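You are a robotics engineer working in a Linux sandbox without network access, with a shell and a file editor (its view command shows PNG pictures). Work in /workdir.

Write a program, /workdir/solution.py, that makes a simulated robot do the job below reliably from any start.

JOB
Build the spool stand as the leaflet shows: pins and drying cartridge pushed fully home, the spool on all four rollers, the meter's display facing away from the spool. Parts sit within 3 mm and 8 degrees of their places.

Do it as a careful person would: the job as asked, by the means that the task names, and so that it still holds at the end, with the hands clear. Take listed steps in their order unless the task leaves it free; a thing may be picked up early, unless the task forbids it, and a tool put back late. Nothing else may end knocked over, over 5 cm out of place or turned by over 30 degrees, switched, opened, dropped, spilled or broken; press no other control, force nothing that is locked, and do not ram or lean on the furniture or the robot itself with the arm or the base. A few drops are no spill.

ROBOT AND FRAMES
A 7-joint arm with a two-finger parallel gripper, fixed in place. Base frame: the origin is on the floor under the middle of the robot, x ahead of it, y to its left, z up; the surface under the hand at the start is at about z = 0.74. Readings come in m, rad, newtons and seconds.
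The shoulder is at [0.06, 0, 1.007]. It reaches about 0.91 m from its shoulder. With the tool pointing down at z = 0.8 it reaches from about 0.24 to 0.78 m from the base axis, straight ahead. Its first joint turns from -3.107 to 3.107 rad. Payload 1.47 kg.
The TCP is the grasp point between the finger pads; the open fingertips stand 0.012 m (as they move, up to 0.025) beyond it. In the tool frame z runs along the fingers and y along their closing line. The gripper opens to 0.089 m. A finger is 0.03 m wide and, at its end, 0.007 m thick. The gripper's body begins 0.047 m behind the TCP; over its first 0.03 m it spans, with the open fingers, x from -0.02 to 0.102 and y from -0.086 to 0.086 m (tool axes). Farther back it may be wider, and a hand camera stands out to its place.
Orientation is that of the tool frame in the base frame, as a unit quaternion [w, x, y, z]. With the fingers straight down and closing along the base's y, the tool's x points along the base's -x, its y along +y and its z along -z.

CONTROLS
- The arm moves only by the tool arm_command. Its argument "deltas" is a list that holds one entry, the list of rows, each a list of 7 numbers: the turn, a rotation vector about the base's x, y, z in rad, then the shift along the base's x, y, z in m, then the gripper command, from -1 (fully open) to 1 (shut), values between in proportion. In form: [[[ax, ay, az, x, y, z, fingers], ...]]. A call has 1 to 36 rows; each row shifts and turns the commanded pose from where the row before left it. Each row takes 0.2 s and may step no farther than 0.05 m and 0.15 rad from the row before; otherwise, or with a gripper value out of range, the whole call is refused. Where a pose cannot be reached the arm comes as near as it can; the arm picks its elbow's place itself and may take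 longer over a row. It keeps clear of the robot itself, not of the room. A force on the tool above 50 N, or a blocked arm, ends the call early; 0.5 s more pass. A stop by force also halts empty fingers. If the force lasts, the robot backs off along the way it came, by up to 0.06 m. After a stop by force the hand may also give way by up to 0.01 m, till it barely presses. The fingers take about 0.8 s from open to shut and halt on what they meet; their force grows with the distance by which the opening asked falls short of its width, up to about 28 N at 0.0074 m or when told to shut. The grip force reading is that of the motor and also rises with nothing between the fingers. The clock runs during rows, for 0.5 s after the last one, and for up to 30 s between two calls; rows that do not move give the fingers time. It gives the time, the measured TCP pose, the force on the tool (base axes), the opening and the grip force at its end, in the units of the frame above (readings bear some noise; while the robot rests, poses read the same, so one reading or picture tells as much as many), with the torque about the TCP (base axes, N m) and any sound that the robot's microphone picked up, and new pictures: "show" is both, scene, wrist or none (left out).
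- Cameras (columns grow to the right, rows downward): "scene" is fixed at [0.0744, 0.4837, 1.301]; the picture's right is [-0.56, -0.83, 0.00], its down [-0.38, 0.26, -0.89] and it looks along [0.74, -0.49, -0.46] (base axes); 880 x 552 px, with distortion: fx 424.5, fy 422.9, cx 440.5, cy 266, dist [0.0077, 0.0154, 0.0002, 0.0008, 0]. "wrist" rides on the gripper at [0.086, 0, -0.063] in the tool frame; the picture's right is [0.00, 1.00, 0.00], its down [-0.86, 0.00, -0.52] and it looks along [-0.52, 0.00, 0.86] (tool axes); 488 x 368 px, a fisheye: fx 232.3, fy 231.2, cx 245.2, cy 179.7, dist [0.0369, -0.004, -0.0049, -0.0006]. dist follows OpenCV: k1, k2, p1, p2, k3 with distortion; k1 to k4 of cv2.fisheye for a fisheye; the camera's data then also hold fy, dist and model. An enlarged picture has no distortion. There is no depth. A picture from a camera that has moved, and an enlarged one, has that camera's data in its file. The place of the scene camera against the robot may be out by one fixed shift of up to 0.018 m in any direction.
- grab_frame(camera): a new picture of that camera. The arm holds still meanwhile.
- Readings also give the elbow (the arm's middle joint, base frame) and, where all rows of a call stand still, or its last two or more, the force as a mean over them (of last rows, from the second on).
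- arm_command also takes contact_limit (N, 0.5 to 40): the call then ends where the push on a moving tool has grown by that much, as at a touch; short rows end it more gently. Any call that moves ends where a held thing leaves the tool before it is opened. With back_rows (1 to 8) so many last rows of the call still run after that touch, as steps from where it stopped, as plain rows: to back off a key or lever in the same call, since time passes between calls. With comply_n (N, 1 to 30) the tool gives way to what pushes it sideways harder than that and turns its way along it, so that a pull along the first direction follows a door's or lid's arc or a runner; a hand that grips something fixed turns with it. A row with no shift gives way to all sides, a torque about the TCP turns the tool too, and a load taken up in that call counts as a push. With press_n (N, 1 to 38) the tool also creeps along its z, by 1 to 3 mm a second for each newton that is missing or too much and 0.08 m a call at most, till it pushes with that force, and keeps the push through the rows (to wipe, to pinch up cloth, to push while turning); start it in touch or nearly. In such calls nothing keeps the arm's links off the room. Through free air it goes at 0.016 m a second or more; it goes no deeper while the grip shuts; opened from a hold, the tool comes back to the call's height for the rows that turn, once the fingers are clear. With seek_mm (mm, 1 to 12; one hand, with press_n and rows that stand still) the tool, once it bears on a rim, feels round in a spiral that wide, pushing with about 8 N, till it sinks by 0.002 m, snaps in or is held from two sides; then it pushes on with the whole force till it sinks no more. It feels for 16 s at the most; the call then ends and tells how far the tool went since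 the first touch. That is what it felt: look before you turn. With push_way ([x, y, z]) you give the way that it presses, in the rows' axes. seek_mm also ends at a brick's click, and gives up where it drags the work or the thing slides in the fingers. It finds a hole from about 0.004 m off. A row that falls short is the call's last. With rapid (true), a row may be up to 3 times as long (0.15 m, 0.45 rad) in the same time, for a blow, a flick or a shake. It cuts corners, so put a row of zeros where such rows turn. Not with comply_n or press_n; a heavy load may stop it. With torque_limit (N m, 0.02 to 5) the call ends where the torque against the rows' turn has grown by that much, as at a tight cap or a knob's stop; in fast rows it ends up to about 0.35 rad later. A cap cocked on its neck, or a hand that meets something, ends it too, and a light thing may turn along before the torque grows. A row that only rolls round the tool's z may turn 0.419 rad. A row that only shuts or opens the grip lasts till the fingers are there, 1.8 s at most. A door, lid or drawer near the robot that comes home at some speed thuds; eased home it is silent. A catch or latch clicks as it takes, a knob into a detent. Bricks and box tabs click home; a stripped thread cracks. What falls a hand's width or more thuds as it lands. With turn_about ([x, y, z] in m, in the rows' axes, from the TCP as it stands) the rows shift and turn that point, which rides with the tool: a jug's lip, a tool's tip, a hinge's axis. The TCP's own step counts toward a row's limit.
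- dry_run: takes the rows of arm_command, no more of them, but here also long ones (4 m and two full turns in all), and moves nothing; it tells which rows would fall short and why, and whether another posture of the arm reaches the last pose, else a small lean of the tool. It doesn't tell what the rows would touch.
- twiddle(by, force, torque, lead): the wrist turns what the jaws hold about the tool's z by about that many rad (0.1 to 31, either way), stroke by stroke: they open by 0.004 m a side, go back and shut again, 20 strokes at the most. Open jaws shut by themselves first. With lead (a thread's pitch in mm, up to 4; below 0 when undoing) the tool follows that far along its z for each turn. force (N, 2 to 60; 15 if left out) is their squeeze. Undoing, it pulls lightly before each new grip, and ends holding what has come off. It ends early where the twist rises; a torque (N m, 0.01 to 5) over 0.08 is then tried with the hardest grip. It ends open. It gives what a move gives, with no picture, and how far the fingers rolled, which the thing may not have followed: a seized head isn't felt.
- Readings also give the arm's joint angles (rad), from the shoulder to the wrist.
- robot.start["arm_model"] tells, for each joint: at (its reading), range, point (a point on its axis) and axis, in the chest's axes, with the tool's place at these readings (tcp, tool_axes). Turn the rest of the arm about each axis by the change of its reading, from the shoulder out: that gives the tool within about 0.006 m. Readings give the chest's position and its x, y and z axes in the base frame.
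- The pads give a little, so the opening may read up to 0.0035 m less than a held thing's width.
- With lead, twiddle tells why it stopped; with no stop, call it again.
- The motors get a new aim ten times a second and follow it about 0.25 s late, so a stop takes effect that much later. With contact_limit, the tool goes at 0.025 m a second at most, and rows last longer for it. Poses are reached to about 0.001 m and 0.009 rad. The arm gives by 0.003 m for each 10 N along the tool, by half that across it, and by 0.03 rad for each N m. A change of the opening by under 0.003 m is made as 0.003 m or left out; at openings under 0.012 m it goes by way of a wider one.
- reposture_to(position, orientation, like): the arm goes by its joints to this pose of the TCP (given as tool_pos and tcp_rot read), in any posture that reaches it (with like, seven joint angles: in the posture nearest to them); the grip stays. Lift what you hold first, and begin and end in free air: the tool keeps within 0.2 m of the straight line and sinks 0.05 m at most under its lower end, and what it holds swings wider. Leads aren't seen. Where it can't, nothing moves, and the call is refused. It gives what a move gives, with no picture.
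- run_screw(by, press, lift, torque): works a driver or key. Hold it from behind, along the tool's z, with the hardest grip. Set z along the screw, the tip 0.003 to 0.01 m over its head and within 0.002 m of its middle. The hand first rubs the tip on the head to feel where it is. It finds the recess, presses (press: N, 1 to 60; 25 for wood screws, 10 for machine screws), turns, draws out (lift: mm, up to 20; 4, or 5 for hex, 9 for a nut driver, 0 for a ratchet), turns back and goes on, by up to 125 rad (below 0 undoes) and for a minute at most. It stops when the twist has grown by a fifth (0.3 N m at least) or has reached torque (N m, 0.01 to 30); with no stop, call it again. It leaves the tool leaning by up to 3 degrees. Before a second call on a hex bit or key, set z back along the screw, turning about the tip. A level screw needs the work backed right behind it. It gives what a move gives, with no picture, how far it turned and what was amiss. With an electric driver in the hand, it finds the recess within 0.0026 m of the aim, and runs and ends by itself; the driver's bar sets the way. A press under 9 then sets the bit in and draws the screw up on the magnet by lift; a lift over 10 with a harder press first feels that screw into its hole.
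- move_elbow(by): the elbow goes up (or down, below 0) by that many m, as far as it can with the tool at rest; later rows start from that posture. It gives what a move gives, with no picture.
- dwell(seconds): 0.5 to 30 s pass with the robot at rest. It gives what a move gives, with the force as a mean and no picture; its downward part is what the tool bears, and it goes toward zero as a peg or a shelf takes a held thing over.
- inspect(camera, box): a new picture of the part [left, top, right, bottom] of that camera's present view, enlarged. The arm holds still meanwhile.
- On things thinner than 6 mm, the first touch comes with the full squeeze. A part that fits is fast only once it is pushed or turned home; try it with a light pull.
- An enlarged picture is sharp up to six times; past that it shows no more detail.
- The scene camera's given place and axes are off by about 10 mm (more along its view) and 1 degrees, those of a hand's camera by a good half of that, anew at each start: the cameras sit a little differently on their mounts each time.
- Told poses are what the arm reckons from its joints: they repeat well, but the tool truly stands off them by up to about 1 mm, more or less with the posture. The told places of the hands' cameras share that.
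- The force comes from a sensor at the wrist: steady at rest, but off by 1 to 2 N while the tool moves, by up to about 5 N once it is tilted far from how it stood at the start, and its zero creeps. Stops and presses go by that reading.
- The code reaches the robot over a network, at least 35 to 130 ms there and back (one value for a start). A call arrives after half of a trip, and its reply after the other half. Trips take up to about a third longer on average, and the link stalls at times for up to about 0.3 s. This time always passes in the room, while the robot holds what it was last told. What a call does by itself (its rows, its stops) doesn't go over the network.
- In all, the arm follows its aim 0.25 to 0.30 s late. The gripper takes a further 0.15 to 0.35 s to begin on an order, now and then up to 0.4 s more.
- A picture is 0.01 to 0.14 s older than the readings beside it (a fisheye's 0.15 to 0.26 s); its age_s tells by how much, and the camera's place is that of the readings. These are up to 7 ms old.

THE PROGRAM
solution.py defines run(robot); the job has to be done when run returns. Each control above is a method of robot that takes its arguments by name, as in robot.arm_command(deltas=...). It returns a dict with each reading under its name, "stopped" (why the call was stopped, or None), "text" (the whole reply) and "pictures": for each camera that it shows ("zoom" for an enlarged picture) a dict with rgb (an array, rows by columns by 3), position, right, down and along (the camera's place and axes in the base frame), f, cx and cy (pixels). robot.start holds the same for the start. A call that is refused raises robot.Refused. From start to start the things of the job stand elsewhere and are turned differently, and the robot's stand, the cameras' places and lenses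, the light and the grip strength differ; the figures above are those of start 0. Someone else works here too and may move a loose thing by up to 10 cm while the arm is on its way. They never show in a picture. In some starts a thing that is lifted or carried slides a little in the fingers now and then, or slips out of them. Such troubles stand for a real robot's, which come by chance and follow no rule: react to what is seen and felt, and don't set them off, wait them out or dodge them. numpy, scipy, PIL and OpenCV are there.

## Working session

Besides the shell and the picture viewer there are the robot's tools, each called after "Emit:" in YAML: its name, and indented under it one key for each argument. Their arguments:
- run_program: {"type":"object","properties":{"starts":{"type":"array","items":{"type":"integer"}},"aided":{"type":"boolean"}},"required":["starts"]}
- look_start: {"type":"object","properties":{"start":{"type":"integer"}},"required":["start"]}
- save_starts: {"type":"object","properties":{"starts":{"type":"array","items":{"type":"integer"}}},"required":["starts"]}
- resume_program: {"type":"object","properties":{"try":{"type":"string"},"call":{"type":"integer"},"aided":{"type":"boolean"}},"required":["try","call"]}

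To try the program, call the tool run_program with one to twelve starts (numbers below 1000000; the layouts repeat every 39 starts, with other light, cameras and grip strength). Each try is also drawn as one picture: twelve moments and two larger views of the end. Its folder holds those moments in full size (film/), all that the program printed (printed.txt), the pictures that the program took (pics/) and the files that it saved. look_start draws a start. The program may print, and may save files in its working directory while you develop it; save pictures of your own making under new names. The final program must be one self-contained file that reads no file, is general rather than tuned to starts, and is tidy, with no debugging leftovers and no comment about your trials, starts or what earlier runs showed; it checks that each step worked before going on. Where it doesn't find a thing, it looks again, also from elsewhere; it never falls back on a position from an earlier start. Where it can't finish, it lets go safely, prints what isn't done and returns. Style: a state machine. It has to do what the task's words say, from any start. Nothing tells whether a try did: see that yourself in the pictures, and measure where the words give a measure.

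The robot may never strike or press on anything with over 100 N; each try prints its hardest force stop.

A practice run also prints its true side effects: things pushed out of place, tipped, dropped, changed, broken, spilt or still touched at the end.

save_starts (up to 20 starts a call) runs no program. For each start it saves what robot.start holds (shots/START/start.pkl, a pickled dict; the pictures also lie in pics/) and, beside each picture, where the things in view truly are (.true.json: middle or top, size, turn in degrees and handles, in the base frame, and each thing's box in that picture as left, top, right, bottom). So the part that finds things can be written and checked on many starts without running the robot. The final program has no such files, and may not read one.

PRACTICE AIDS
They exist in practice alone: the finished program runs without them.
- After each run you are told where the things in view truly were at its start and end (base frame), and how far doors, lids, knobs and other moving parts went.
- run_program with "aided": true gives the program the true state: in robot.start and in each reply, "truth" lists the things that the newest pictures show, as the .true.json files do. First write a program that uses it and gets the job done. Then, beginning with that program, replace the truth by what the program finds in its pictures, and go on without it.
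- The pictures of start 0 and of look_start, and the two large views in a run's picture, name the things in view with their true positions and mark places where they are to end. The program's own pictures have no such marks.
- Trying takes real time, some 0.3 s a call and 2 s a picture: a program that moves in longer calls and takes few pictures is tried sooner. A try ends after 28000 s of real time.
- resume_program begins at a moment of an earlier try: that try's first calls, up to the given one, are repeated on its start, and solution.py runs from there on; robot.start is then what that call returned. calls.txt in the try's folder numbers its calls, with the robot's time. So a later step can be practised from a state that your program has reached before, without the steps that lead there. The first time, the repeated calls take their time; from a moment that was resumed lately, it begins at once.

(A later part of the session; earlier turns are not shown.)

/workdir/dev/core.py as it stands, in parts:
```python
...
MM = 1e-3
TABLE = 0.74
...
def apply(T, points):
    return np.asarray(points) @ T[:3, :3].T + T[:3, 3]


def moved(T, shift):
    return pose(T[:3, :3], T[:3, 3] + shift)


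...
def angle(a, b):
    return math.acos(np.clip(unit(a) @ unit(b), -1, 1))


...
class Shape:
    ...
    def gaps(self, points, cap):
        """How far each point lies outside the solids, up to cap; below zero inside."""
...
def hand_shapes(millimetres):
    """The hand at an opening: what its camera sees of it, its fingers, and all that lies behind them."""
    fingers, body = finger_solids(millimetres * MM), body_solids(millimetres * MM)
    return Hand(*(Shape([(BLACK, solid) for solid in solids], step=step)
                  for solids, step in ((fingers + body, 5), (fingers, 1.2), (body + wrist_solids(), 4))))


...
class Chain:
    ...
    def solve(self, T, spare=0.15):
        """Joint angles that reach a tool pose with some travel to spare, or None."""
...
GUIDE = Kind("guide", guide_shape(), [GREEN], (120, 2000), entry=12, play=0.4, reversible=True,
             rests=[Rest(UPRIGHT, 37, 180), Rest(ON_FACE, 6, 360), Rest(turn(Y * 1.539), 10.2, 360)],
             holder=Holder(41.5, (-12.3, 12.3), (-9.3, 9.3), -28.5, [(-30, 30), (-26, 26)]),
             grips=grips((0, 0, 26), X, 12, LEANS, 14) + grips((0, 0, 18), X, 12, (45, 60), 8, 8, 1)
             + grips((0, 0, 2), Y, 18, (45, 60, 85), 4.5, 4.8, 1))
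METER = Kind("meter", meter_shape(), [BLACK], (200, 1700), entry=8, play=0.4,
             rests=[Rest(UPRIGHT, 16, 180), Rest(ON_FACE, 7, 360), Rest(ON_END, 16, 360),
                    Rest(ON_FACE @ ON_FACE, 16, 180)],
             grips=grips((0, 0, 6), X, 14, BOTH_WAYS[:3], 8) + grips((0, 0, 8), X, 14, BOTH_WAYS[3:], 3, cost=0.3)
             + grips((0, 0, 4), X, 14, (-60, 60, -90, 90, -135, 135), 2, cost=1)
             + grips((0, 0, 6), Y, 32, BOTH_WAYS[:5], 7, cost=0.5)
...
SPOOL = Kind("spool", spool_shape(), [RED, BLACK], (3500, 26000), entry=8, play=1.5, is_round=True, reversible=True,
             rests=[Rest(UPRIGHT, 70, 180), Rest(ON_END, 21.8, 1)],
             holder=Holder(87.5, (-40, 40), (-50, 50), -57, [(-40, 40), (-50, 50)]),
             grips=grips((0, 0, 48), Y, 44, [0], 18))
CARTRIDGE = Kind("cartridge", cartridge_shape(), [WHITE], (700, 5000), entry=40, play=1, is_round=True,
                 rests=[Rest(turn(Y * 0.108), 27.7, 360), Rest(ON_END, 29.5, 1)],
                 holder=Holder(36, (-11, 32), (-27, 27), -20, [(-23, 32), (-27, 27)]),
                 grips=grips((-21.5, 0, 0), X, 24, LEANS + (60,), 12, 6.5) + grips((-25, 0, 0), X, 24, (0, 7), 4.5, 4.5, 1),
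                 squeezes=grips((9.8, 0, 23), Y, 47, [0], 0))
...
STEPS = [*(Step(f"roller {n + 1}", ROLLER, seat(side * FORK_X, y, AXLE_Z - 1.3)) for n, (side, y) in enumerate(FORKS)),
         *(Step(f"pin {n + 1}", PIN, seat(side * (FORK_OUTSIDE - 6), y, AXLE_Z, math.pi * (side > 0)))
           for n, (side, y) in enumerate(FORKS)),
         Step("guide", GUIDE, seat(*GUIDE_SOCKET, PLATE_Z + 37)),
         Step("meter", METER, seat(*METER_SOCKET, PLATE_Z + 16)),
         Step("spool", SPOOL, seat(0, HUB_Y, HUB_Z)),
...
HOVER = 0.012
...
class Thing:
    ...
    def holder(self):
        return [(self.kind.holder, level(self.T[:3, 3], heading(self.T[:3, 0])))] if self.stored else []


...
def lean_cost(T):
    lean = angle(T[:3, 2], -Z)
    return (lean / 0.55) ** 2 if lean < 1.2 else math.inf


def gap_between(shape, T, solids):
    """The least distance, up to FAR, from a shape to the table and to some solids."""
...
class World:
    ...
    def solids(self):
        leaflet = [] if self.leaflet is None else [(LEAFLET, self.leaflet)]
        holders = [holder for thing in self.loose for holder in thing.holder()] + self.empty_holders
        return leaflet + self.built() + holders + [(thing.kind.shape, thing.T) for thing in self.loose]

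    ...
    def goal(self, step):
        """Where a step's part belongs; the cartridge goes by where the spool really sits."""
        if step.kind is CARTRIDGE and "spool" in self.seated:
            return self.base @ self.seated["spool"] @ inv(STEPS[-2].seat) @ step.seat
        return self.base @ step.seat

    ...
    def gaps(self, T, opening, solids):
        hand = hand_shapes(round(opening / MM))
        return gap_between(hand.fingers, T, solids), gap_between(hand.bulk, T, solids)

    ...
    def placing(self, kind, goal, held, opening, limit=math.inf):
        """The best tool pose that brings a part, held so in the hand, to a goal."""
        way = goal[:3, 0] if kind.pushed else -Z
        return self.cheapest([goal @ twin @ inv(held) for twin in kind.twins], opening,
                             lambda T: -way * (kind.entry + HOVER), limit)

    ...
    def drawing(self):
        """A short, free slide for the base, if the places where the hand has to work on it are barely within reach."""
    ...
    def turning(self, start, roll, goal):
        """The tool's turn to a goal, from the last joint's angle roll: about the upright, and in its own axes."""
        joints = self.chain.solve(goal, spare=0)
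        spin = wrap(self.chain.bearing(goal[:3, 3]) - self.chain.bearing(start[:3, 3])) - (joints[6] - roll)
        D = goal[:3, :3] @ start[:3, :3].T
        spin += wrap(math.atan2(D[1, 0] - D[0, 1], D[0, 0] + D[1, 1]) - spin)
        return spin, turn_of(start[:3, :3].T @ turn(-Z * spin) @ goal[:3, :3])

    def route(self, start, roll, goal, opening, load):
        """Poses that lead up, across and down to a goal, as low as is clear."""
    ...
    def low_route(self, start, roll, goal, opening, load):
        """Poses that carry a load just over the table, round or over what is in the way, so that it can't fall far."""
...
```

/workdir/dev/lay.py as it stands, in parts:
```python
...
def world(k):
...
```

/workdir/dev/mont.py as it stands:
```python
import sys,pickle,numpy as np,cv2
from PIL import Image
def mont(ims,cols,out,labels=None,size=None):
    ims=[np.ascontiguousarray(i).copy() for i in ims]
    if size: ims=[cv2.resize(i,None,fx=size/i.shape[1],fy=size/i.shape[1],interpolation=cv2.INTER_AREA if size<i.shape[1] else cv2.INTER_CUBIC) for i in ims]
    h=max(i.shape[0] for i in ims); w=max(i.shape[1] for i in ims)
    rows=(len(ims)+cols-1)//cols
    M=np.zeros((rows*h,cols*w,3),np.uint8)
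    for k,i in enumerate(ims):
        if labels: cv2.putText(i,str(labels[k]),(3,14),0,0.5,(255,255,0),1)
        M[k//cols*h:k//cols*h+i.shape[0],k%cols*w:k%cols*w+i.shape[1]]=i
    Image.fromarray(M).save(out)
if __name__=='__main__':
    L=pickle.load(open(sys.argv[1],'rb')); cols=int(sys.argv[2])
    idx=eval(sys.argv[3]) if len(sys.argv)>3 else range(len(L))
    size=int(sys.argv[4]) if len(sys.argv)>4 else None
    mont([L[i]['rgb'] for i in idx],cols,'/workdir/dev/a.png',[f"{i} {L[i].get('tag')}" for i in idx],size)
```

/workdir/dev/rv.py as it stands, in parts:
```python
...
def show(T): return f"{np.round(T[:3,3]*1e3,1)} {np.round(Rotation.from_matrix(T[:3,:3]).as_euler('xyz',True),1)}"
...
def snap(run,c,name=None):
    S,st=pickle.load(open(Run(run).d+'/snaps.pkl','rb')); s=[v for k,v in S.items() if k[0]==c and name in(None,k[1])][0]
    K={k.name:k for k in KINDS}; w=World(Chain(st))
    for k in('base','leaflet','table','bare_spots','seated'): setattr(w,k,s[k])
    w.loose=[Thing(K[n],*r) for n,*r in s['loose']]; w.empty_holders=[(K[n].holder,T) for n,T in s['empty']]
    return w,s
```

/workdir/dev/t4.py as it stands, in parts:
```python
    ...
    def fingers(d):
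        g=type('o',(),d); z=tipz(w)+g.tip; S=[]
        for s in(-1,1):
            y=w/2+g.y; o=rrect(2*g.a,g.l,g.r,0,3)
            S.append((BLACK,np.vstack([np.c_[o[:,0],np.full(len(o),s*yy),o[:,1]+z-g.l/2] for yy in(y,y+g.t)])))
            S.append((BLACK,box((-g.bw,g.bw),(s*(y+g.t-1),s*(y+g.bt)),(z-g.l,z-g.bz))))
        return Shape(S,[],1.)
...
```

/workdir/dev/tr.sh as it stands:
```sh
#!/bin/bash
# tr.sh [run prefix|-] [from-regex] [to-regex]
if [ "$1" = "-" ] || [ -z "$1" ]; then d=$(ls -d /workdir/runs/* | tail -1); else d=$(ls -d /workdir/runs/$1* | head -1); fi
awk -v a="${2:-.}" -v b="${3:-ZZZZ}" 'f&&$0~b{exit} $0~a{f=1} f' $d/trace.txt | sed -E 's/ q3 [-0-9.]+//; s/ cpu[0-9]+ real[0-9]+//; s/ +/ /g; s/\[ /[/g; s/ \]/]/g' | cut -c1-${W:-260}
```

```bash
cd /workdir; cat dev/ims.py dev/rv.py; grep -n "spool" runs/027_start0/trace.txt | grep "#" | cut -c1-60 | head -20
```

```text
import sys,pickle,glob,cv2
sys.path.insert(0,'/workdir/dev')
from mont import mont
d=sorted(glob.glob('/workdir/runs/*'))[-1] if sys.argv[1]=='-' else glob.glob('/workdir/runs/%s*'%sys.argv[1])[0]
L=pickle.load(open(d+'/ims.pkl','rb')); cols=int(sys.argv[2])
idx=eval(sys.argv[3]) if len(sys.argv)>3 and sys.argv[3]!='-' else range(len(L))
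mont([cv2.imdecode(L[i][1],1) for i in idx],cols,'/workdir/dev/a.png',[f"{i} {L[i][0]}" for i in idx],int(sys.argv[4]) if len(sys.argv)>4 else 300)
import sys,pickle,glob
sys.path.insert(0,'/workdir/dev')
from core import *
from mont import mont
np.set_printoptions(suppress=True,precision=2,linewidth=170)
def show(T): return f"{np.round(T[:3,3]*1e3,1)} {np.round(Rotation.from_matrix(T[:3,:3]).as_euler('xyz',True),1)}"
def P(x,y,z,rx=0,ry=0,rz=0): return pose(Rotation.from_euler('xyz',[rx,ry,rz],True).as_matrix(),np.array([x,y,z])*MM)
class Run:
    def __init__(s,r):
        s.d=sorted(glob.glob('/workdir/runs/*'))[-1] if r=='-' else glob.glob('/workdir/runs/%s*'%r)[0]
        s.L=pickle.load(open(s.d+'/views.pkl','rb'))
    def at(s,i):
        c,n,p,g,m,r=s.L[i]; p=dict(p); p['rgb']=cv2.imdecode(p['rgb'],1); return View(p,g,m,r)
    def idx(s,k): return max(i for i,e in enumerate(s.L) if e[1]<=k)
    def view(s,k): return s.at(s.idx(k))
def draw(v,shape,T,others=(),k=3,crop=True):
    im=cv2.resize(np.clip(v.rgb,0,255).astype(np.uint8),None,fx=k,fy=k,interpolation=cv2.INTER_CUBIC); o=Outline(v,shape,T,others)
    u=(o.pixels+.5)*k-.5
    for p,b in zip(u,o.outer): cv2.circle(im,tuple(np.round(p*16).astype(int).tolist()),16,(255,0,255) if b else (0,255,255),-1,cv2.LINE_AA,4)
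    if crop:
        c=(u.min(0)+u.max(0))/2; h=int((u.max(0)-u.min(0)).max()*.6); im=cv2.getRectSubPix(im,(2*h,2*h),tuple(c.tolist()))
    return im
def snap(run,c,name=None):
    S,st=pickle.load(open(Run(run).d+'/snaps.pkl','rb')); s=[v for k,v in S.items() if k[0]==c and name in(None,k[1])][0]
    K={k.name:k for k in KINDS}; w=World(Chain(st))
    for k in('base','leaflet','table','bare_spots','seated'): setattr(w,k,s[k])
    w.loose=[Thing(K[n],*r) for n,*r in s['loose']]; w.empty_holders=[(K[n].holder,T) for n,T in s['empty']]
    return w,s
28:   #13 identify spool [600.2 186.9 825.8] [ 0.  -0.2 92.1
465:   #167 refit spool [600.2 188.4 827.3] [ 0.  -0.1 92.1]
471:   #168 sight_held spool [494.7 -72.  875.4] [ 0.  -0.4 
472:   #169 sight_held spool [490.5 -71.7 866.8] [-2.   0.8 
473:   #170 sight_held spool [496.3 -72.  874.3] [-48.   -0.
490:   #175 identify spool [506.2 341.1 810. ] [ 0.  -0.  -1
497:   #176 refit spool [505.8 341.  809.8] [ 0.   0.  -1.1]
503:   #177 sight_held spool [494.5 -71.  874.9] [ -0.1   0.
504:   #178 sight_held spool [491.9 -70.9 874.6] [ -0.1   0.
518:   #185 sight_held spool [ 493.8 -109.6  874.2] [   0.1 
522:   #187 sight_held spool [ 495.6 -110.5  867.7] [   0.1 
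528:   #190 sight_held spool [ 495.9 -110.4  854.8] [  -0.  
534:   #192 sight_fitted spool [ 495.8 -109.9  854.5] [  -0.
548:   #196 sight_fitted spool [ 495.2 -109.6  854.1] [  -0.
553:   #199 sight_fitted spool [ 495.1 -109.3  854.3] [  -0.
557:   #200 sight_fitted spool [ 495.9 -107.8  854.5] [  -0.
562:   #204 sight_fitted spool [ 495.7 -107.4  854.2] [  -0.
567:   #208 sight_fitted spool [ 496.  -107.9  855. ] [  -0.
570:   #210 sight_fitted spool [ 495.9 -108.6  856. ] [  -0.
576:   #212 sight_fitted spool [ 496.1 -108.5  856. ] [  -0.
```

```bash
cd /workdir/dev; cat > t15.py <<'E'
from rv import *
w,s=snap('027_start0',289,'carry')
print([ (sh.hull.min(0),sh.hull.max(0),show(T)) for sh,T in w.empty_holders if sh is SPOOL.holder])
step=STEPS[-2]; held=s['held']
home=w.placing(SPOOL,w.goal(step),held,0.056)[0]
p=w.low_route(s['aim'],s['joints'][6],moved(home,Z*(SPOOL.entry+HOVER)),0.0439,(SPOOL.shape,held))
for T in p: print(show(T@held))
E
python3 t15.py; grep -n "identify spool" -A1 ../runs/027_start0/trace.txt | head -3;  grep -n "identify spool" -A1 ../runs/027_start22/trace.txt | head -3; python3 ims.py 027_start0 3 "[13,167,168]" 420
```

```text
[]
[600.2 188.4 827.3] [ 0.  -0.1 92.1]
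[600.2 188.4 827.3] [ 0.  -0.1 92.1]
[594.4 175.1 820.9] [ 0.  -0.1 91.9]
[586.6 159.  820.9] [ 0.  -0.1 91.6]
[578.4 143.1 820.9] [ 0.  -0.1 91.4]
[569.7 127.4 820.9] [ 0.  -0.1 91.1]
[560.8 111.9 820.9] [ 0.  -0.1 90.9]
[551.8  96.4 820.9] [ 0.  -0.1 90.6]
[542.6  81.  820.9] [ 0.  -0.1 90.3]
[533.7  65.5 820.9] [ 0.  -0.1 90.1]
[525.2  49.8 820.9] [ 0.  -0.  89.8]
[517.3  33.7 820.9] [ 0.  -0.  89.6]
[512.   21.5 830.7] [ 0.  -0.  89.4]
[508.5  12.2 845.5] [ 0.  -0.  89.3]
[505.4   2.8 860.4] [ 0.  -0.  89.1]
[501.4 -12.3 864.7] [ 0.  -0.  88.9]
[498.4 -27.7 870.6] [ 0.  -0.  88.7]
[496.3 -44.6 868.7] [ 0.  -0.  88.4]
[495.4 -56.6 868.3] [ 0.  -0.  88.3]
[494.7 -71.7 874.8] [ 0.  -0.  88.1]
[494.7 -71.7 874.8] [ 0.  -0.  88.1]
28:   #13 identify spool [600.2 186.9 825.8] [ 0.  -0.2 92.1] d [-0.2 -0.8 -1.5  3.5  0.1 68.6] m0.71 s0.84 c0.77 seen1.00 = 1.23
29-     settled False stored False others [(np.float64(1.23), 86), (np.float64(1.11), 87), (np.float64(1.09), 87), (np.float64(0.94), 70)]
--
30:   #13 identify spool [328.3 729.5 825.9] [  0.   -0.4 157. ] d [ 0.9  0.4 -1.4  2.4  5.6 71.8] m0.65 s0.86 c0.73 seen1.00 = 1.22
31-     settled False stored False others [(np.float64(1.08), 87), (np.float64(0.95), 70), (np.float64(1.02), 75), (np.float64(0.99), 76)]
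```

View /workdir/dev/a.png

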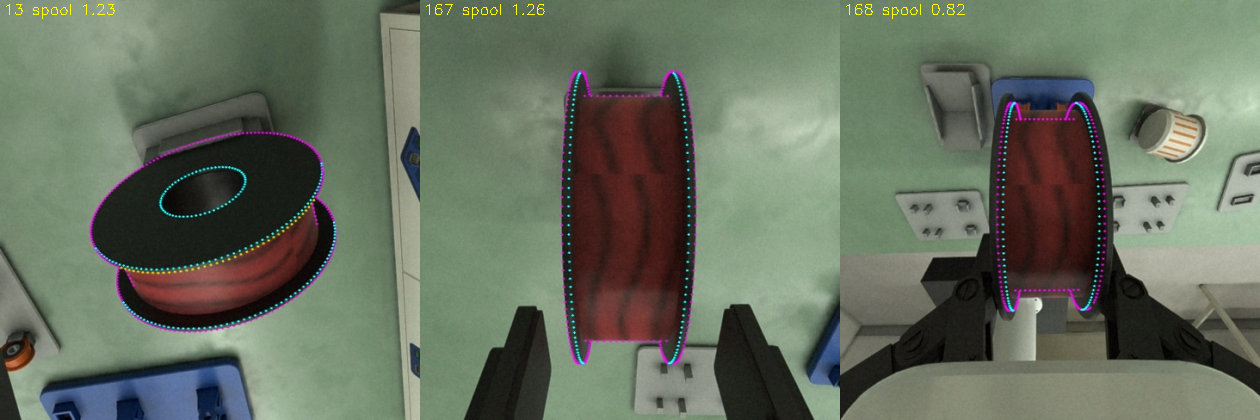

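```bash
cd /workdir; W=200 dev/tr.sh 027_start22 "== reach spool" "== give_up" | grep -v "^ c.* e \[" | head -70; cat src/a_geometry.py | sed -n 15,102p
```

```text
== reach spool c325
 #179 refit spool [327.3 729.2 827.5] [0. -0. 156.8] d [-1.1 -0.3 1.6 -2.2 -5.2 -1.8] m1.38 s0.91 c0.65 seen1.00 = 1.23
== grasp spool c329
== carry spool c331 held [0. -0. 53.7] [-160. 0. -90.]
 #180 sight_held spool [391.8 484.7 873.8] [20.2 -0.7 77.8] d [0.1 -0.2 -0.8 10.9 -2.3 -7.5] m0.39 s0.48 c0.50 seen0.96 = 0.73
 #181 sight_held spool [389.9 485.1 872.5] [16.2 -0.7 76.6] d [-1.7 0.2 -2.1 10.9 -2.3 -27.1] m0.47 s0.50 c0.44 seen0.96 = 0.72
 #182 sight_held spool [400. 483.2 873.3] [-3.8 0.6 78.6] d [8.4 -1.6 -1.3 -11.9 2.5 6.4] m0.53 s0.59 c0.66 seen0.96 = 0.92
 #183 sight_base base [415.8 475.2 740.] [-0. 0. 79.4] d [0. -4.3 0. -0. -0.1 -13.7] m0.61 s0.77 c0.91 seen0.24 = 1.23
== align spool c333 held [8.6 -0.1 54.9] [-160. -0.7 -90.4]
 #184 sight_held spool [391. 479.6 867.5] [20.1 -0.1 79.1] d [0.1 -0. 0.3 0.6 -0.1 -2.4] m0.55 s0.54 c0.68 seen0.96 = 0.88
 #185 sight_held spool [391.1 479.6 867.7] [20.1 -0.1 79.] d [0.2 0. 0.5 1.4 -0.3 -4.9] m0.55 s0.56 c0.70 seen0.96 = 0.91
 #186 sight_held spool [391.1 479.6 869.1] [50.1 -0.5 79.] d [0.3 -0. 2. 3.2 -0.6 -10.] m0.73 s0.54 c0.79 seen0.99 = 0.93
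 #187 sight_base base [415.2 474.9 740.] [-0. 0. 79.4] d [-0.6 -0.4 0. -0. -0. -0.4] m0.45 s0.68 c0.85 seen0.17 = 1.11
== lower_in spool c335 held [8.7 -0.1 54.6] [-160. -0.7 -90.2]
 #188 sight_base base [415.5 474.9 740.] [-0. 0. 79.4] d [0.3 0.1 0. -0. -0. -0.3] m0.33 s0.74 c0.83 seen0.12 = 1.16
 #189 sight_held spool [390.5 480.1 852.7] [20.1 -0.1 79.] d [0.1 0. 0.2 -0. 0. -2.4] m0.58 s0.59 c0.70 seen0.96 = 0.93
 #190 sight_held spool [390.6 480.2 852.8] [20.1 -0.1 78.9] d [0.1 0.1 0.3 0.7 -0.1 -4.5] m0.58 s0.59 c0.71 seen0.96 = 0.94
 #191 sight_held spool [390.7 480.1 854.] [50.1 -0.5 79.] d [0.2 0. 1.5 3.4 -0.6 -8.2] m0.76 s0.58 c0.77 seen0.98 = 0.96
== release spool c338 held [8.7 -0.1 54.4] [-160. -0.7 -90.1]
== check spool c340
 #192 sight_base base [415.5 475. 740.] [-0. -0. 79.4] d [-0. 0.1 0. -0. -0.1 0.8] m0.65 s0.85 c0.99 seen0.20 = 1.35
 #193 sight_fitted spool [390.7 479.7 854.2] [-0. 0.1 79.2] d [-0.3 0.1 -0.5 -1.8 0.3 -4.2] m1.05 s0.80 c0.64 seen1.00 = 1.12
== choose spool c341
== reach cartridge c341
 #194 refit cartridge [600.8 329.2 775.6] [0. -0. 130.9] d [-0.1 0. -0.3 0. 0. 69.3] m0.60 s0.91 c0.61 seen0.90 = 1.22
== grasp cartridge c345
== carry cartridge c347 held [-36.8 -0. 23.7] [180. -7. -180.]
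== survey cartridge c347 held [-36.8 -0. 23.7] [180. -7. -180.]
 #195 find_base base [417.5 477.3 740.2] [-0. -0. 79.4] d [-14.3 27.8 0.2 -0. -0.1 25.] m0.91 s0.53 c0.69 seen1.00 = 0.87
 leaflet [640. 570. 740.] [0. 0. -34.]
== carry cartridge c357 held [-36.8 -0. 23.7] [180. -7. -180.]
== survey cartridge c357 held [-36.8 -0. 23.7] [180. -7. -180.]
 #199 find_base base [417.4 477.7 740.4] [-0. -0. 79.5] d [-14.2 27.7 0.4 0.1 -0.1 26.6] m0.91 s0.53 c0.68 seen1.00 = 0.87
 leaflet [640. 570. 740.] [0. 0. -34.]
== carry cartridge c363 held [-36.8 -0. 23.7] [180. -7. -180.]
== survey cartridge c363 held [-36.8 -0. 23.7] [180. -7. -180.]
 #203 find_base base [419.3 477. 740.5] [-0. -0. 79.5] d [-10.4 31.4 0.5 -0. -0.2 25.4] m1.05 s0.66 c0.69 seen0.90 = 1.00
 leaflet [640. 570. 740.] [0. 0. -34.]
== carry cartridge c375 held [-36.8 -0. 23.7] [180. -7. -180.]
== survey cartridge c375 held [-36.8 -0. 23.7] [180. -7. -180.]
 #209 find_base base [418.8 476.3 740.5] [-0. 0. 79.6] d [-10.1 31.4 0.5 -0. -0.2 28.1] m1.03 s0.65 c0.67 seen0.93 = 0.98
 leaflet [640. 570. 740.] [0. 0. -34.]
== carry cartridge c385 held [-36.8 -0. 23.7] [180. -7. -180.]
== survey cartridge c385 held [-36.8 -0. 23.7] [180. -7. -180.]
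 #215 find_base base [419.5 476.5 740.5] [-0. -0. 79.4] d [-10. 31.6 0.5 0. -0.2 23.9] m0.98 s0.62 c0.67 seen0.93 = 0.95
 leaflet [640. 570. 740.] [0. 0. -34.]
== carry cartridge c395 held [-36.8 -0. 23.7] [180. -7. -180.]
== survey cartridge c395 held [-36.8 -0. 23.7] [180. -7. -180.]
 #221 find_base base [419.3 476.8 740.6] [-0. 0. 79.2] d [-10.6 31.7 0.6 -0. -0.1 21.8] m1.02 s0.62 c0.67 seen0.93 = 0.96
 leaflet [640. 570. 740.] [0. 0. -34.]
== carry cartridge c405 held [-36.8 -0. 23.7] [180. -7. -180.]
== survey cartridge c405 held [-36.8 -0. 23.7] [180. -7. -180.]
X, Y, Z = np.eye(3)
norm = np.linalg.norm
inv = np.linalg.inv


# ---------------------------------------------------------------- poses

def pose(rotation=None, place=(0, 0, 0)):
    T = np.eye(4)
    T[:3, 3] = place
    if rotation is not None:
        T[:3, :3] = rotation
    return T


def turn(vector):
    return cv2.Rodrigues(np.array(vector, float))[0]


def turn_of(rotation):
    return Rotation.from_matrix(rotation).as_rotvec()


def twist(x):
    return pose(turn(x[3:]), x[:3])


def level(place, yaw=0.0):
    return pose(turn(Z * yaw), place)


def apply(T, points):
    return np.asarray(points) @ T[:3, :3].T + T[:3, 3]


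def moved(T, shift):
    return pose(T[:3, :3], T[:3, 3] + shift)


def nudged(T, x):
    """T shifted by x[:3] and turned by x[3:] about its own origin, in the outer axes."""
    return pose(turn(x[3:]) @ T[:3, :3], T[:3, 3] + x[:3])


def change(A, B):
    """The nudge that takes A to B."""
    return np.r_[B[:3, 3] - A[:3, 3], turn_of(B[:3, :3] @ A[:3, :3].T)]


def unit(v):
    return v / max(norm(v), 1e-12)


def angle(a, b):
    return math.acos(np.clip(unit(a) @ unit(b), -1, 1))


def wrap(a):
    return (a + math.pi) % (2 * math.pi) - math.pi


def heading(v):
    return math.atan2(v[1], v[0])


def swing(a, b):
    """The smallest rotation that takes direction a to direction b."""
    return turn(unit(np.cross(a, b)) * angle(a, b))


def apart(A, B):
    """Distance and angle between two poses."""
    way = change(A, B)
    return norm(way[:3]), norm(way[3:])


def between(A, B, step, spin=0.14):
    """Evenly spaced poses from just after A up to B."""
    way = change(A, B)
    count = max(1, math.ceil(norm(way[:3]) / step), math.ceil(norm(way[3:]) / spin))
    return [nudged(A, way * (k + 1) / count) for k in range(count)]


def hand_down(yaw):
    """Fingers straight down, the camera on the side that yaw points to."""
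    return turn(Z * yaw) @ np.diag([1.0, -1.0, -1.0])
```

View /workdir/runs/027_start22/film.png

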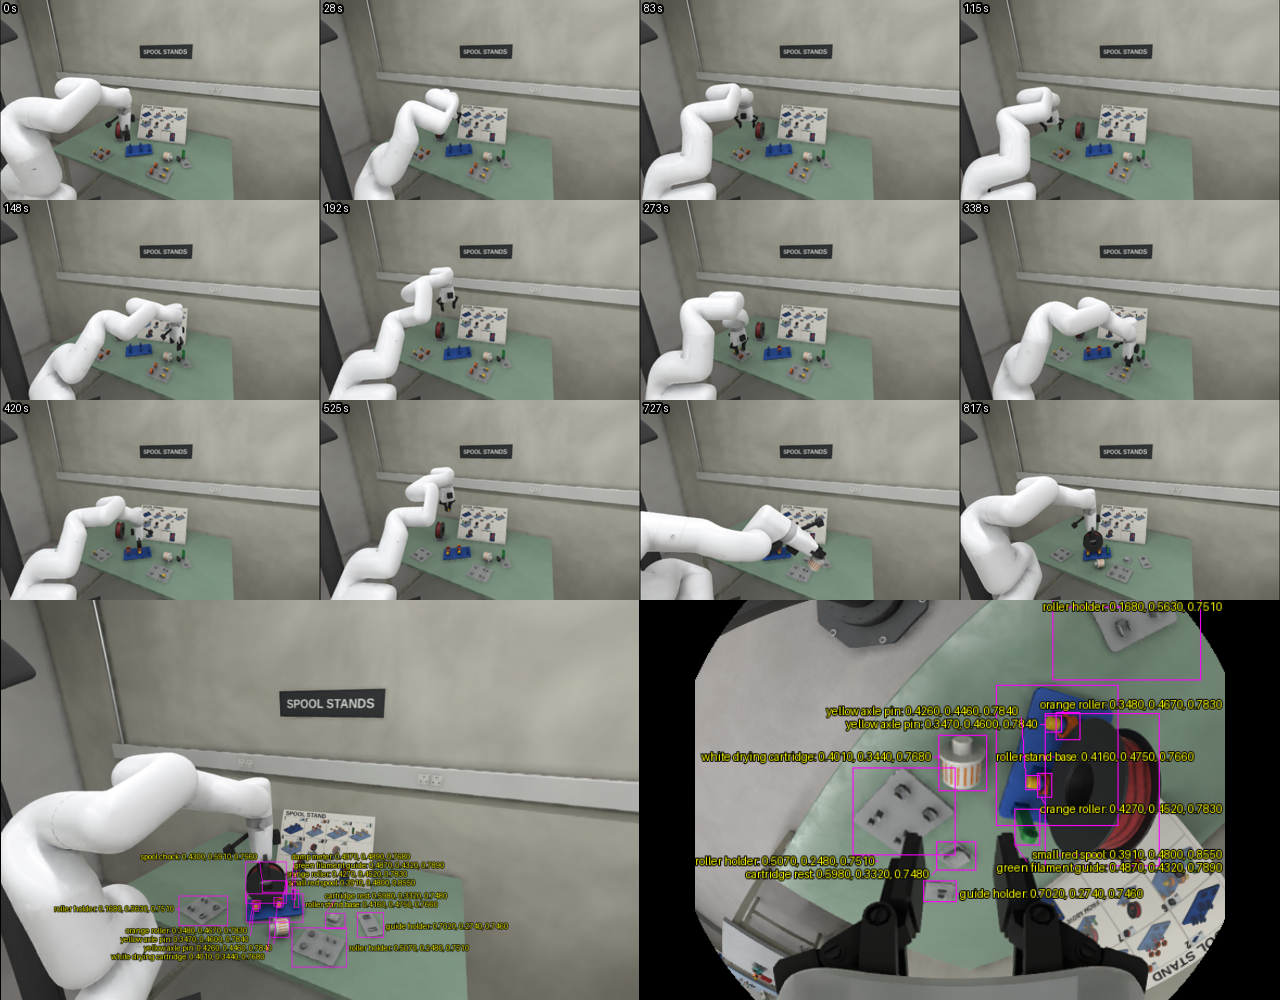

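```bash
cd /workdir/dev; cat > t15.py <<'E'
from rv import *
w,s=snap('027_start22',347,'carry')
step=STEPS[-1]; held=s['held']; k=CARTRIDGE; goal=w.goal(step)
home,c=w.placing(k,goal,held,0.036)
hov=moved(home,-goal[:3,0]*(k.entry+HOVER))
print(show(home),c,show(hov),show(w.leaflet)); print(w.chain.solve(hov,0.02),s['joints'])
print(w.gaps(hov,0.024,w.solids()),gap_between(k.shape,hov@held,w.solids()))
for dz in np.arange(0,.2,.02): print(round(dz,2),w.chain.solve(moved(hov,Z*dz),0.03) is not None,np.round(w.gaps(moved(hov,Z*dz),0.024,w.solids()),3),end='; ')
trip=s['aim'],s['joints'][6],hov,0.024,(k.shape,held)
print(w.turning(*trip[:3]))
print(w.low_route(*trip) is None,w.route(*trip) is None)
E
python3 t15.py; cat ../src/c_vision.py | sed -n 170,304p
```

```text
[397.  530.3 872.3] [169.9   7.   78. ] 0.25477049092163506 [406.7 581.4 872.2] [169.9   7.   78. ] [640. 570. 740.] [  0.   0. -34.]
[ 1.1   0.93  0.    0.92 -0.21  1.37 -0.22] [ 0.82  0.89 -0.56  1.35  0.61  1.11  0.99]
(0.02, np.float64(0.02)) 0.012099999999999896
0.0 True [0.02 0.02]; 0.02 True [0.02 0.02]; 0.04 True [0.02 0.02]; 0.06 True [0.02 0.02]; 0.08 False [0.02 0.02]; 0.1 False [0.02 0.02]; 0.12 False [0.02 0.02]; 0.14 False [0.02 0.02]; 0.16 False [0.02 0.02]; 0.18 False [0.02 0.02]; (np.float64(2.2393747245416855), array([-0.17, -0.  ,  0.02]))
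True True
    def __len__(self):
        return len(self.points)


def best_shift(view, outline, reach):
    """The shift in pixels that lays an outline best on the picture's edges and colours, and its score."""
    cell = 1 if reach <= 14 else 2 ** math.ceil(math.log2(reach / 14))
    steps = np.arange(-math.ceil(reach / cell), math.ceil(reach / cell) + 1)
    shifts = np.stack(np.meshgrid(steps, steps), -1).reshape(1, -1, 2)
    every = slice(None, None, 1 + len(outline) // 300)
    at = ((outline.pixels[every] + 0.5) / cell - 0.5)[:, None] + shifts
    normals, outer, tones = outline.normals[every], outline.outer[every], outline.tone[every]
    weight = outline.weight[every] * np.where(outline.rim[every], 1, 0.5)
    doubled = np.c_[normals[:, 0] ** 2 - normals[:, 1] ** 2, 2 * normals[:, 0] * normals[:, 1]]
    score = weight @ (sample(view.reduced(None, cell), at) * doubled[:, None]).sum(2) / weight.sum()
    for tone in set(tones[outer]):
        j = outer & (tones == tone)
        colour, aside = view.reduced(tone, cell), 1.5 * normals[j][:, None]
        score += weight[j] @ (sample(colour, at[j] - aside) - sample(colour, at[j] + aside)) / weight[outer].sum()
    k = np.argmax(score - 0.05 * (norm(shifts[0], axis=1) * cell / reach) ** 2)
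    return shifts[0, k] * cell, score[k]


def edge_offsets(view, outline, reach):
    """Along each normal, the way to the likeliest edge, and that edge's strength."""
    steps = np.arange(-reach - 1, reach + 1.01, 0.5)
    across = outline.normals[:, None] * steps[None, :, None]
    along = outline.normals[:, ::-1] * [1, -1]
    profile = sum(sample(view.soft, (outline.pixels + d * along)[:, None] + across) for d in (-1.5, 0, 1.5)) / 3
    slope = norm(profile[:, 2:] - profile[:, :-2], axis=2)
    before, middle, after, steps = slope[:, :-2], slope[:, 1:-1], slope[:, 2:], steps[2:-2]
    peak = (middle >= before) & (middle > after) & (middle > 1.5)
    liking = np.where(peak, np.sqrt(middle) * np.exp(-(steps / reach) ** 2), 0)
    rows, k = np.arange(len(outline)), liking.argmax(1)
    fine = 0.25 * ((before - after) / np.minimum(before - 2 * middle + after, -1e-6))[rows, k]
    found = liking[rows, k] > 0
    return np.where(found, steps[k] + fine, reach), np.where(found, middle[rows, k], 0)


def pixel_rates(view, points, T):
    """How the points' pixels move with each of the six nudges of T."""
    here = view.project(apply(T, points))
    return np.stack([view.project(apply(nudged(T, 1e-5 * e), points)) - here for e in np.eye(6)], -1) / 1e-5


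def spread(shift, turns, axes=np.eye(3)):
    """Covariance of a pose from its deviations along (mm) and about (degrees) the given axes."""
    sigma = np.r_[np.ones(3) * shift * MM, np.radians(np.ones(3) * turns)]
    both = np.kron(np.eye(2), axes)
    return both @ np.diag(sigma ** 2) @ both.T


class Fit:
    """A shape laid onto its edges in some views, starting from a pose known as well as the covariance says."""

    def __init__(self, views, shape, T, covariance, others=()):
        self.views, self.shape, self.others = views, shape, others
        self.T, self.guess, self.prior = T, T, inv(covariance)
        self.match = self.sharp = self.colour = self.score = self.seen = 0.0

    def outlines(self, most=700):
        both = [(view, Outline(view, self.shape, self.T, self.others, most)) for view in self.views]
        return [(view, outline) for view, outline in both if len(outline) > 8]

    def step(self, matrix, vector):
        self.T = nudged(self.T, np.linalg.solve(matrix + self.prior, vector + self.prior @ change(self.T, self.guess)))

    def slide(self, reach):
        """Shifts the shape, without turning it, to the best place within reach."""
        while reach:
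            matrix, vector, matches = np.zeros((6, 6)), np.zeros(6), []
            for view, outline in self.outlines(300):
                middle = outline.points.mean(0)
                shift, match = best_shift(view, outline, max(3.0, reach * view.scale(apply(self.T, middle))))
                rates = pixel_rates(view, middle, self.T) * [1, 1, 1, 0, 0, 0]
                matrix += rates.T @ rates
                vector += rates.T @ shift
                matches.append(match * min(1.0, 2 * outline.seen))
            self.match = np.mean(matches) if matches else 0.0
            self.step(matrix, vector)
            reach = reach / 4 if reach > 8 * MM else 0
        return self

    def polish(self, first=()):
        """Draws the shape's edges onto those of the pictures, looking less far (mm) each round."""
        for reach in (*first, 2.0, 1.4, 1.0, 0.7, 0.5, 0.4, 0.4):
            matrix, vector = np.zeros((6, 6)), np.zeros(6)
            for view, outline in self.outlines():
                reach_px = max(1.5, round(2 * reach * MM * view.scale(apply(self.T, self.shape.middle))) / 2)
                offset, strength = edge_offsets(view, outline, reach_px)
                rates = (pixel_rates(view, outline.points, self.T) * outline.normals[:, :, None]).sum(1)
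                weight = outline.weight * np.minimum(strength / 8, 1) * np.where(outline.rim, 0.02, 0.01)
                left = offset
                for width in (1.0, 0.6, 0.4):
                    robust = weight / (1 + (left / (width * reach_px)) ** 2) ** 2
                    part, pull = rates.T @ (rates * robust[:, None]), rates.T @ (robust * offset)
                    trial = np.linalg.solve(part + self.prior, pull + self.prior @ change(self.T, self.guess))
                    left = offset - rates @ trial
                matrix += part
                vector += pull
            self.step(matrix, vector)
        return self.judge()

    def judge(self):
        """Shares of the rim that lie on an edge (sharp) and have the right colour inside (colour)."""
        sharp, colour, rim, outer, self.seen = 0.0, 0.0, 1e-9, 1e-9, 0.0
        for view, outline in self.outlines():
            scale = view.scale(apply(self.T, self.shape.middle))
            close = max(0.9, 0.3 * MM * scale)
            offset, strength = edge_offsets(view, outline, round(4 * close) / 2)
            weight = outline.weight * np.where(outline.rim, 1, 0.3)
            sharp += weight @ ((abs(offset) < close) * np.minimum(strength / 5, 1))
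            rim += weight.sum()
            for tone in set(outline.tone[outline.outer]):
                j = outline.outer & (outline.tone == tone)
                inside = outline.pixels[j] - outline.normals[j] * max(1.5, 0.7 * MM * scale)
                colour += outline.weight[j] @ sample(view.tone(tone), inside[:, None])[:, 0]
                outer += outline.weight[j].sum()
            self.seen = max(self.seen, outline.seen)
        self.sharp, self.colour = sharp / rim, colour / outer
        self.score = self.sharp + 0.5 * self.colour
        return self


def best_fit(views, shape, guesses, covariance, reach, others=(), keep=3):
    fits = sorted((Fit(views, shape, T, covariance, others).slide(reach) for T in guesses), key=lambda f: -f.match)
    first = (4, 3) if reach > 0.015 else ()
    return max((fit.polish(first) for fit in fits[:keep]), key=lambda fit: fit.score)


def fan(T, half, step, axis=Z):
    """T turned about an axis in steps (degrees) to both sides."""
    return [nudged(T, np.r_[0, 0, 0, axis * math.radians(a)]) for a in np.arange(-half, half + 1e-6, step)]
```

```bash
cd /workdir/dev; cat >> lay.py <<'E'
def why(w,T,opening,back):
    if lean_cost(T)==math.inf: return 'lean'
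    z=apply(T,hand_shapes(round(opening/MM)).fingers.hull)[:,2].min()-TABLE
    if z<.0005: return 'tip%.1f'%(z*1e3)
    if any(w.chain.solve(n,spare=.05) is None for n in(moved(T,back+Z*.03),moved(T,back),T)): return 'ik'
    f,b=np.min([w.gaps(moved(T,back*t),opening,w.solids()) for t in(0,.5,1)],axis=0)
    return 'f%.1f/b%.1f'%(f*1e3,b*1e3)
def upto(k,step):
    w=world(k)
    if (d:=w.drawing()) is not None: w.base=moved(w.base,d)
    for s in STEPS[:[x.name for x in STEPS].index(step.name)+1]:
        th=[t for t in w.loose if t.kind is s.kind][0]; w.loose.remove(th); w.empty_holders+=th.holder()
        if s is not step: w.seated[s.name]=s.seat
    return w
E
cat > t14.py <<'E'
from lay import *
for kind in (GUIDE,METER):
  step=[s for s in STEPS if s.kind is kind][0]
  for k in (0,18):
    w=upto(k,step); print(kind.name,k)
    for g in kind.grips:
        if g.opening>g.width+.01 and angle(g.T[:3,2],-Z)>.7 and (kind is GUIDE or g.width>.02):
            print('  ',round(g.width*1e3),np.round(g.T[:3,2],2),np.round(g.T[:3,0],2),[why(w,w.goal(step)@tw@g.T,g.opening,Z*(kind.entry+HOVER)) for tw in kind.twins])
E
python3 t14.py; python3 -c "
from lay import *
print(world(0).chain.limits.T)"
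```

```text
guide 0
   12 [ 0.71  0.   -0.71] [0.71 0.   0.71] ['f20.0/b20.0', 'f20.0/b20.0']
   12 [ 0.71  0.   -0.71] [-0.71 -0.   -0.71] ['f20.0/b20.0', 'f20.0/b20.0']
   12 [ 0.71  0.   -0.71] [0.71 0.   0.71] ['f18.1/b20.0', 'f18.1/b18.5']
   12 [ 0.71  0.   -0.71] [-0.71 -0.   -0.71] ['f18.1/b15.5', 'f18.1/b18.5']
   12 [ 0.87  0.   -0.5 ] [0.5  0.   0.87] ['f14.6/b17.2', 'f14.6/b9.9']
   12 [ 0.87  0.   -0.5 ] [-0.5  -0.   -0.87] ['f14.6/b-5.5', 'f14.6/b-14.3']
   18 [ 0.    0.71 -0.71] [0.   0.71 0.71] ['ik', 'ik']
   18 [ 0.    0.71 -0.71] [-0.   -0.71 -0.71] ['ik', 'f6.5/b-19.3']
   18 [ 0.    0.87 -0.5 ] [0.   0.5  0.87] ['ik', 'ik']
   18 [ 0.    0.87 -0.5 ] [-0.   -0.5  -0.87] ['ik', 'f3.2/b-19.1']
   18 [ 0.    1.   -0.09] [0.   0.09 1.  ] ['lean', 'lean']
   18 [ 0.    1.   -0.09] [-0.   -0.09 -1.  ] ['lean', 'lean']
guide 18
   12 [ 0.71  0.   -0.71] [0.71 0.   0.71] ['f20.0/b20.0', 'f20.0/b-23.2']
   12 [ 0.71  0.   -0.71] [-0.71 -0.   -0.71] ['f20.0/b-9.2', 'f20.0/b-23.2']
   12 [ 0.71  0.   -0.71] [0.71 0.   0.71] ['f18.1/b20.0', 'f18.1/b-32.0']
   12 [ 0.71  0.   -0.71] [-0.71 -0.   -0.71] ['f18.1/b-16.5', 'f18.1/b-32.0']
   12 [ 0.87  0.   -0.5 ] [0.5  0.   0.87] ['f14.6/b-5.2', 'f14.6/b-72.9']
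   12 [ 0.87  0.   -0.5 ] [-0.5  -0.   -0.87] ['f14.6/b-15.8', 'f14.6/b-72.9']
   18 [ 0.    0.71 -0.71] [0.   0.71 0.71] ['ik', 'f6.5/b6.8']
   18 [ 0.    0.71 -0.71] [-0.   -0.71 -0.71] ['ik', 'f6.5/b-19.3']
   18 [ 0.    0.87 -0.5 ] [0.   0.5  0.87] ['ik', 'f2.7/b-2.4']
   18 [ 0.    0.87 -0.5 ] [-0.   -0.5  -0.87] ['ik', 'f3.2/b-19.1']
   18 [ 0.    1.   -0.09] [0.   0.09 1.  ] ['lean', 'lean']
   18 [ 0.    1.   -0.09] [-0.   -0.09 -1.  ] ['lean', 'lean']
meter 0
   32 [-0.   -0.71 -0.71] [ 0.   -0.71  0.71] ['ik']
   32 [-0.   -0.71 -0.71] [-0.    0.71 -0.71] ['f4.0/b-19.6']
   32 [-0.   -0.87 -0.5 ] [ 0.   -0.5   0.87] ['ik']
   32 [-0.   -0.87 -0.5 ] [-0.    0.5  -0.87] ['f-0.1/b-27.2']
   32 [-0.   -1.   -0.09] [ 0.   -0.09  1.  ] ['lean']
   32 [-0.   -1.   -0.09] [-0.    0.09 -1.  ] ['lean']
   32 [ 0.    0.71 -0.71] [0.   0.71 0.71] ['f4.0/b12.8']
   32 [ 0.    0.71 -0.71] [-0.   -0.71 -0.71] ['f4.0/b5.7']
   32 [ 0.    0.87 -0.5 ] [0.   0.5  0.87] ['ik']
   32 [ 0.    0.87 -0.5 ] [-0.   -0.5  -0.87] ['ik']
   32 [ 0.    1.   -0.09] [0.   0.09 1.  ] ['lean']
   32 [ 0.    1.   -0.09] [-0.   -0.09 -1.  ] ['lean']
meter 18
   32 [-0.   -0.71 -0.71] [ 0.   -0.71  0.71] ['f4.0/b-2.2']
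   32 [-0.   -0.71 -0.71] [-0.    0.71 -0.71] ['f4.0/b-19.6']
   32 [-0.   -0.87 -0.5 ] [ 0.   -0.5   0.87] ['f-0.1/b-13.6']
   32 [-0.   -0.87 -0.5 ] [-0.    0.5  -0.87] ['f-0.1/b-27.2']
   32 [-0.   -1.   -0.09] [ 0.   -0.09  1.  ] ['lean']
   32 [-0.   -1.   -0.09] [-0.    0.09 -1.  ] ['lean']
   32 [ 0.    0.71 -0.71] [0.   0.71 0.71] ['ik']
   32 [ 0.    0.71 -0.71] [-0.   -0.71 -0.71] ['ik']
   32 [ 0.    0.87 -0.5 ] [0.   0.5  0.87] ['ik']
   32 [ 0.    0.87 -0.5 ] [-0.   -0.5  -0.87] ['ik']
   32 [ 0.    1.   -0.09] [0.   0.09 1.  ] ['lean']
   32 [ 0.    1.   -0.09] [-0.   -0.09 -1.  ] ['lean']
[[-3.05 -2.02 -3.05 -0.05 -3.05 -1.66 -3.05]
 [ 3.05  2.06  3.05  3.16  3.05  3.11  3.05]]
```

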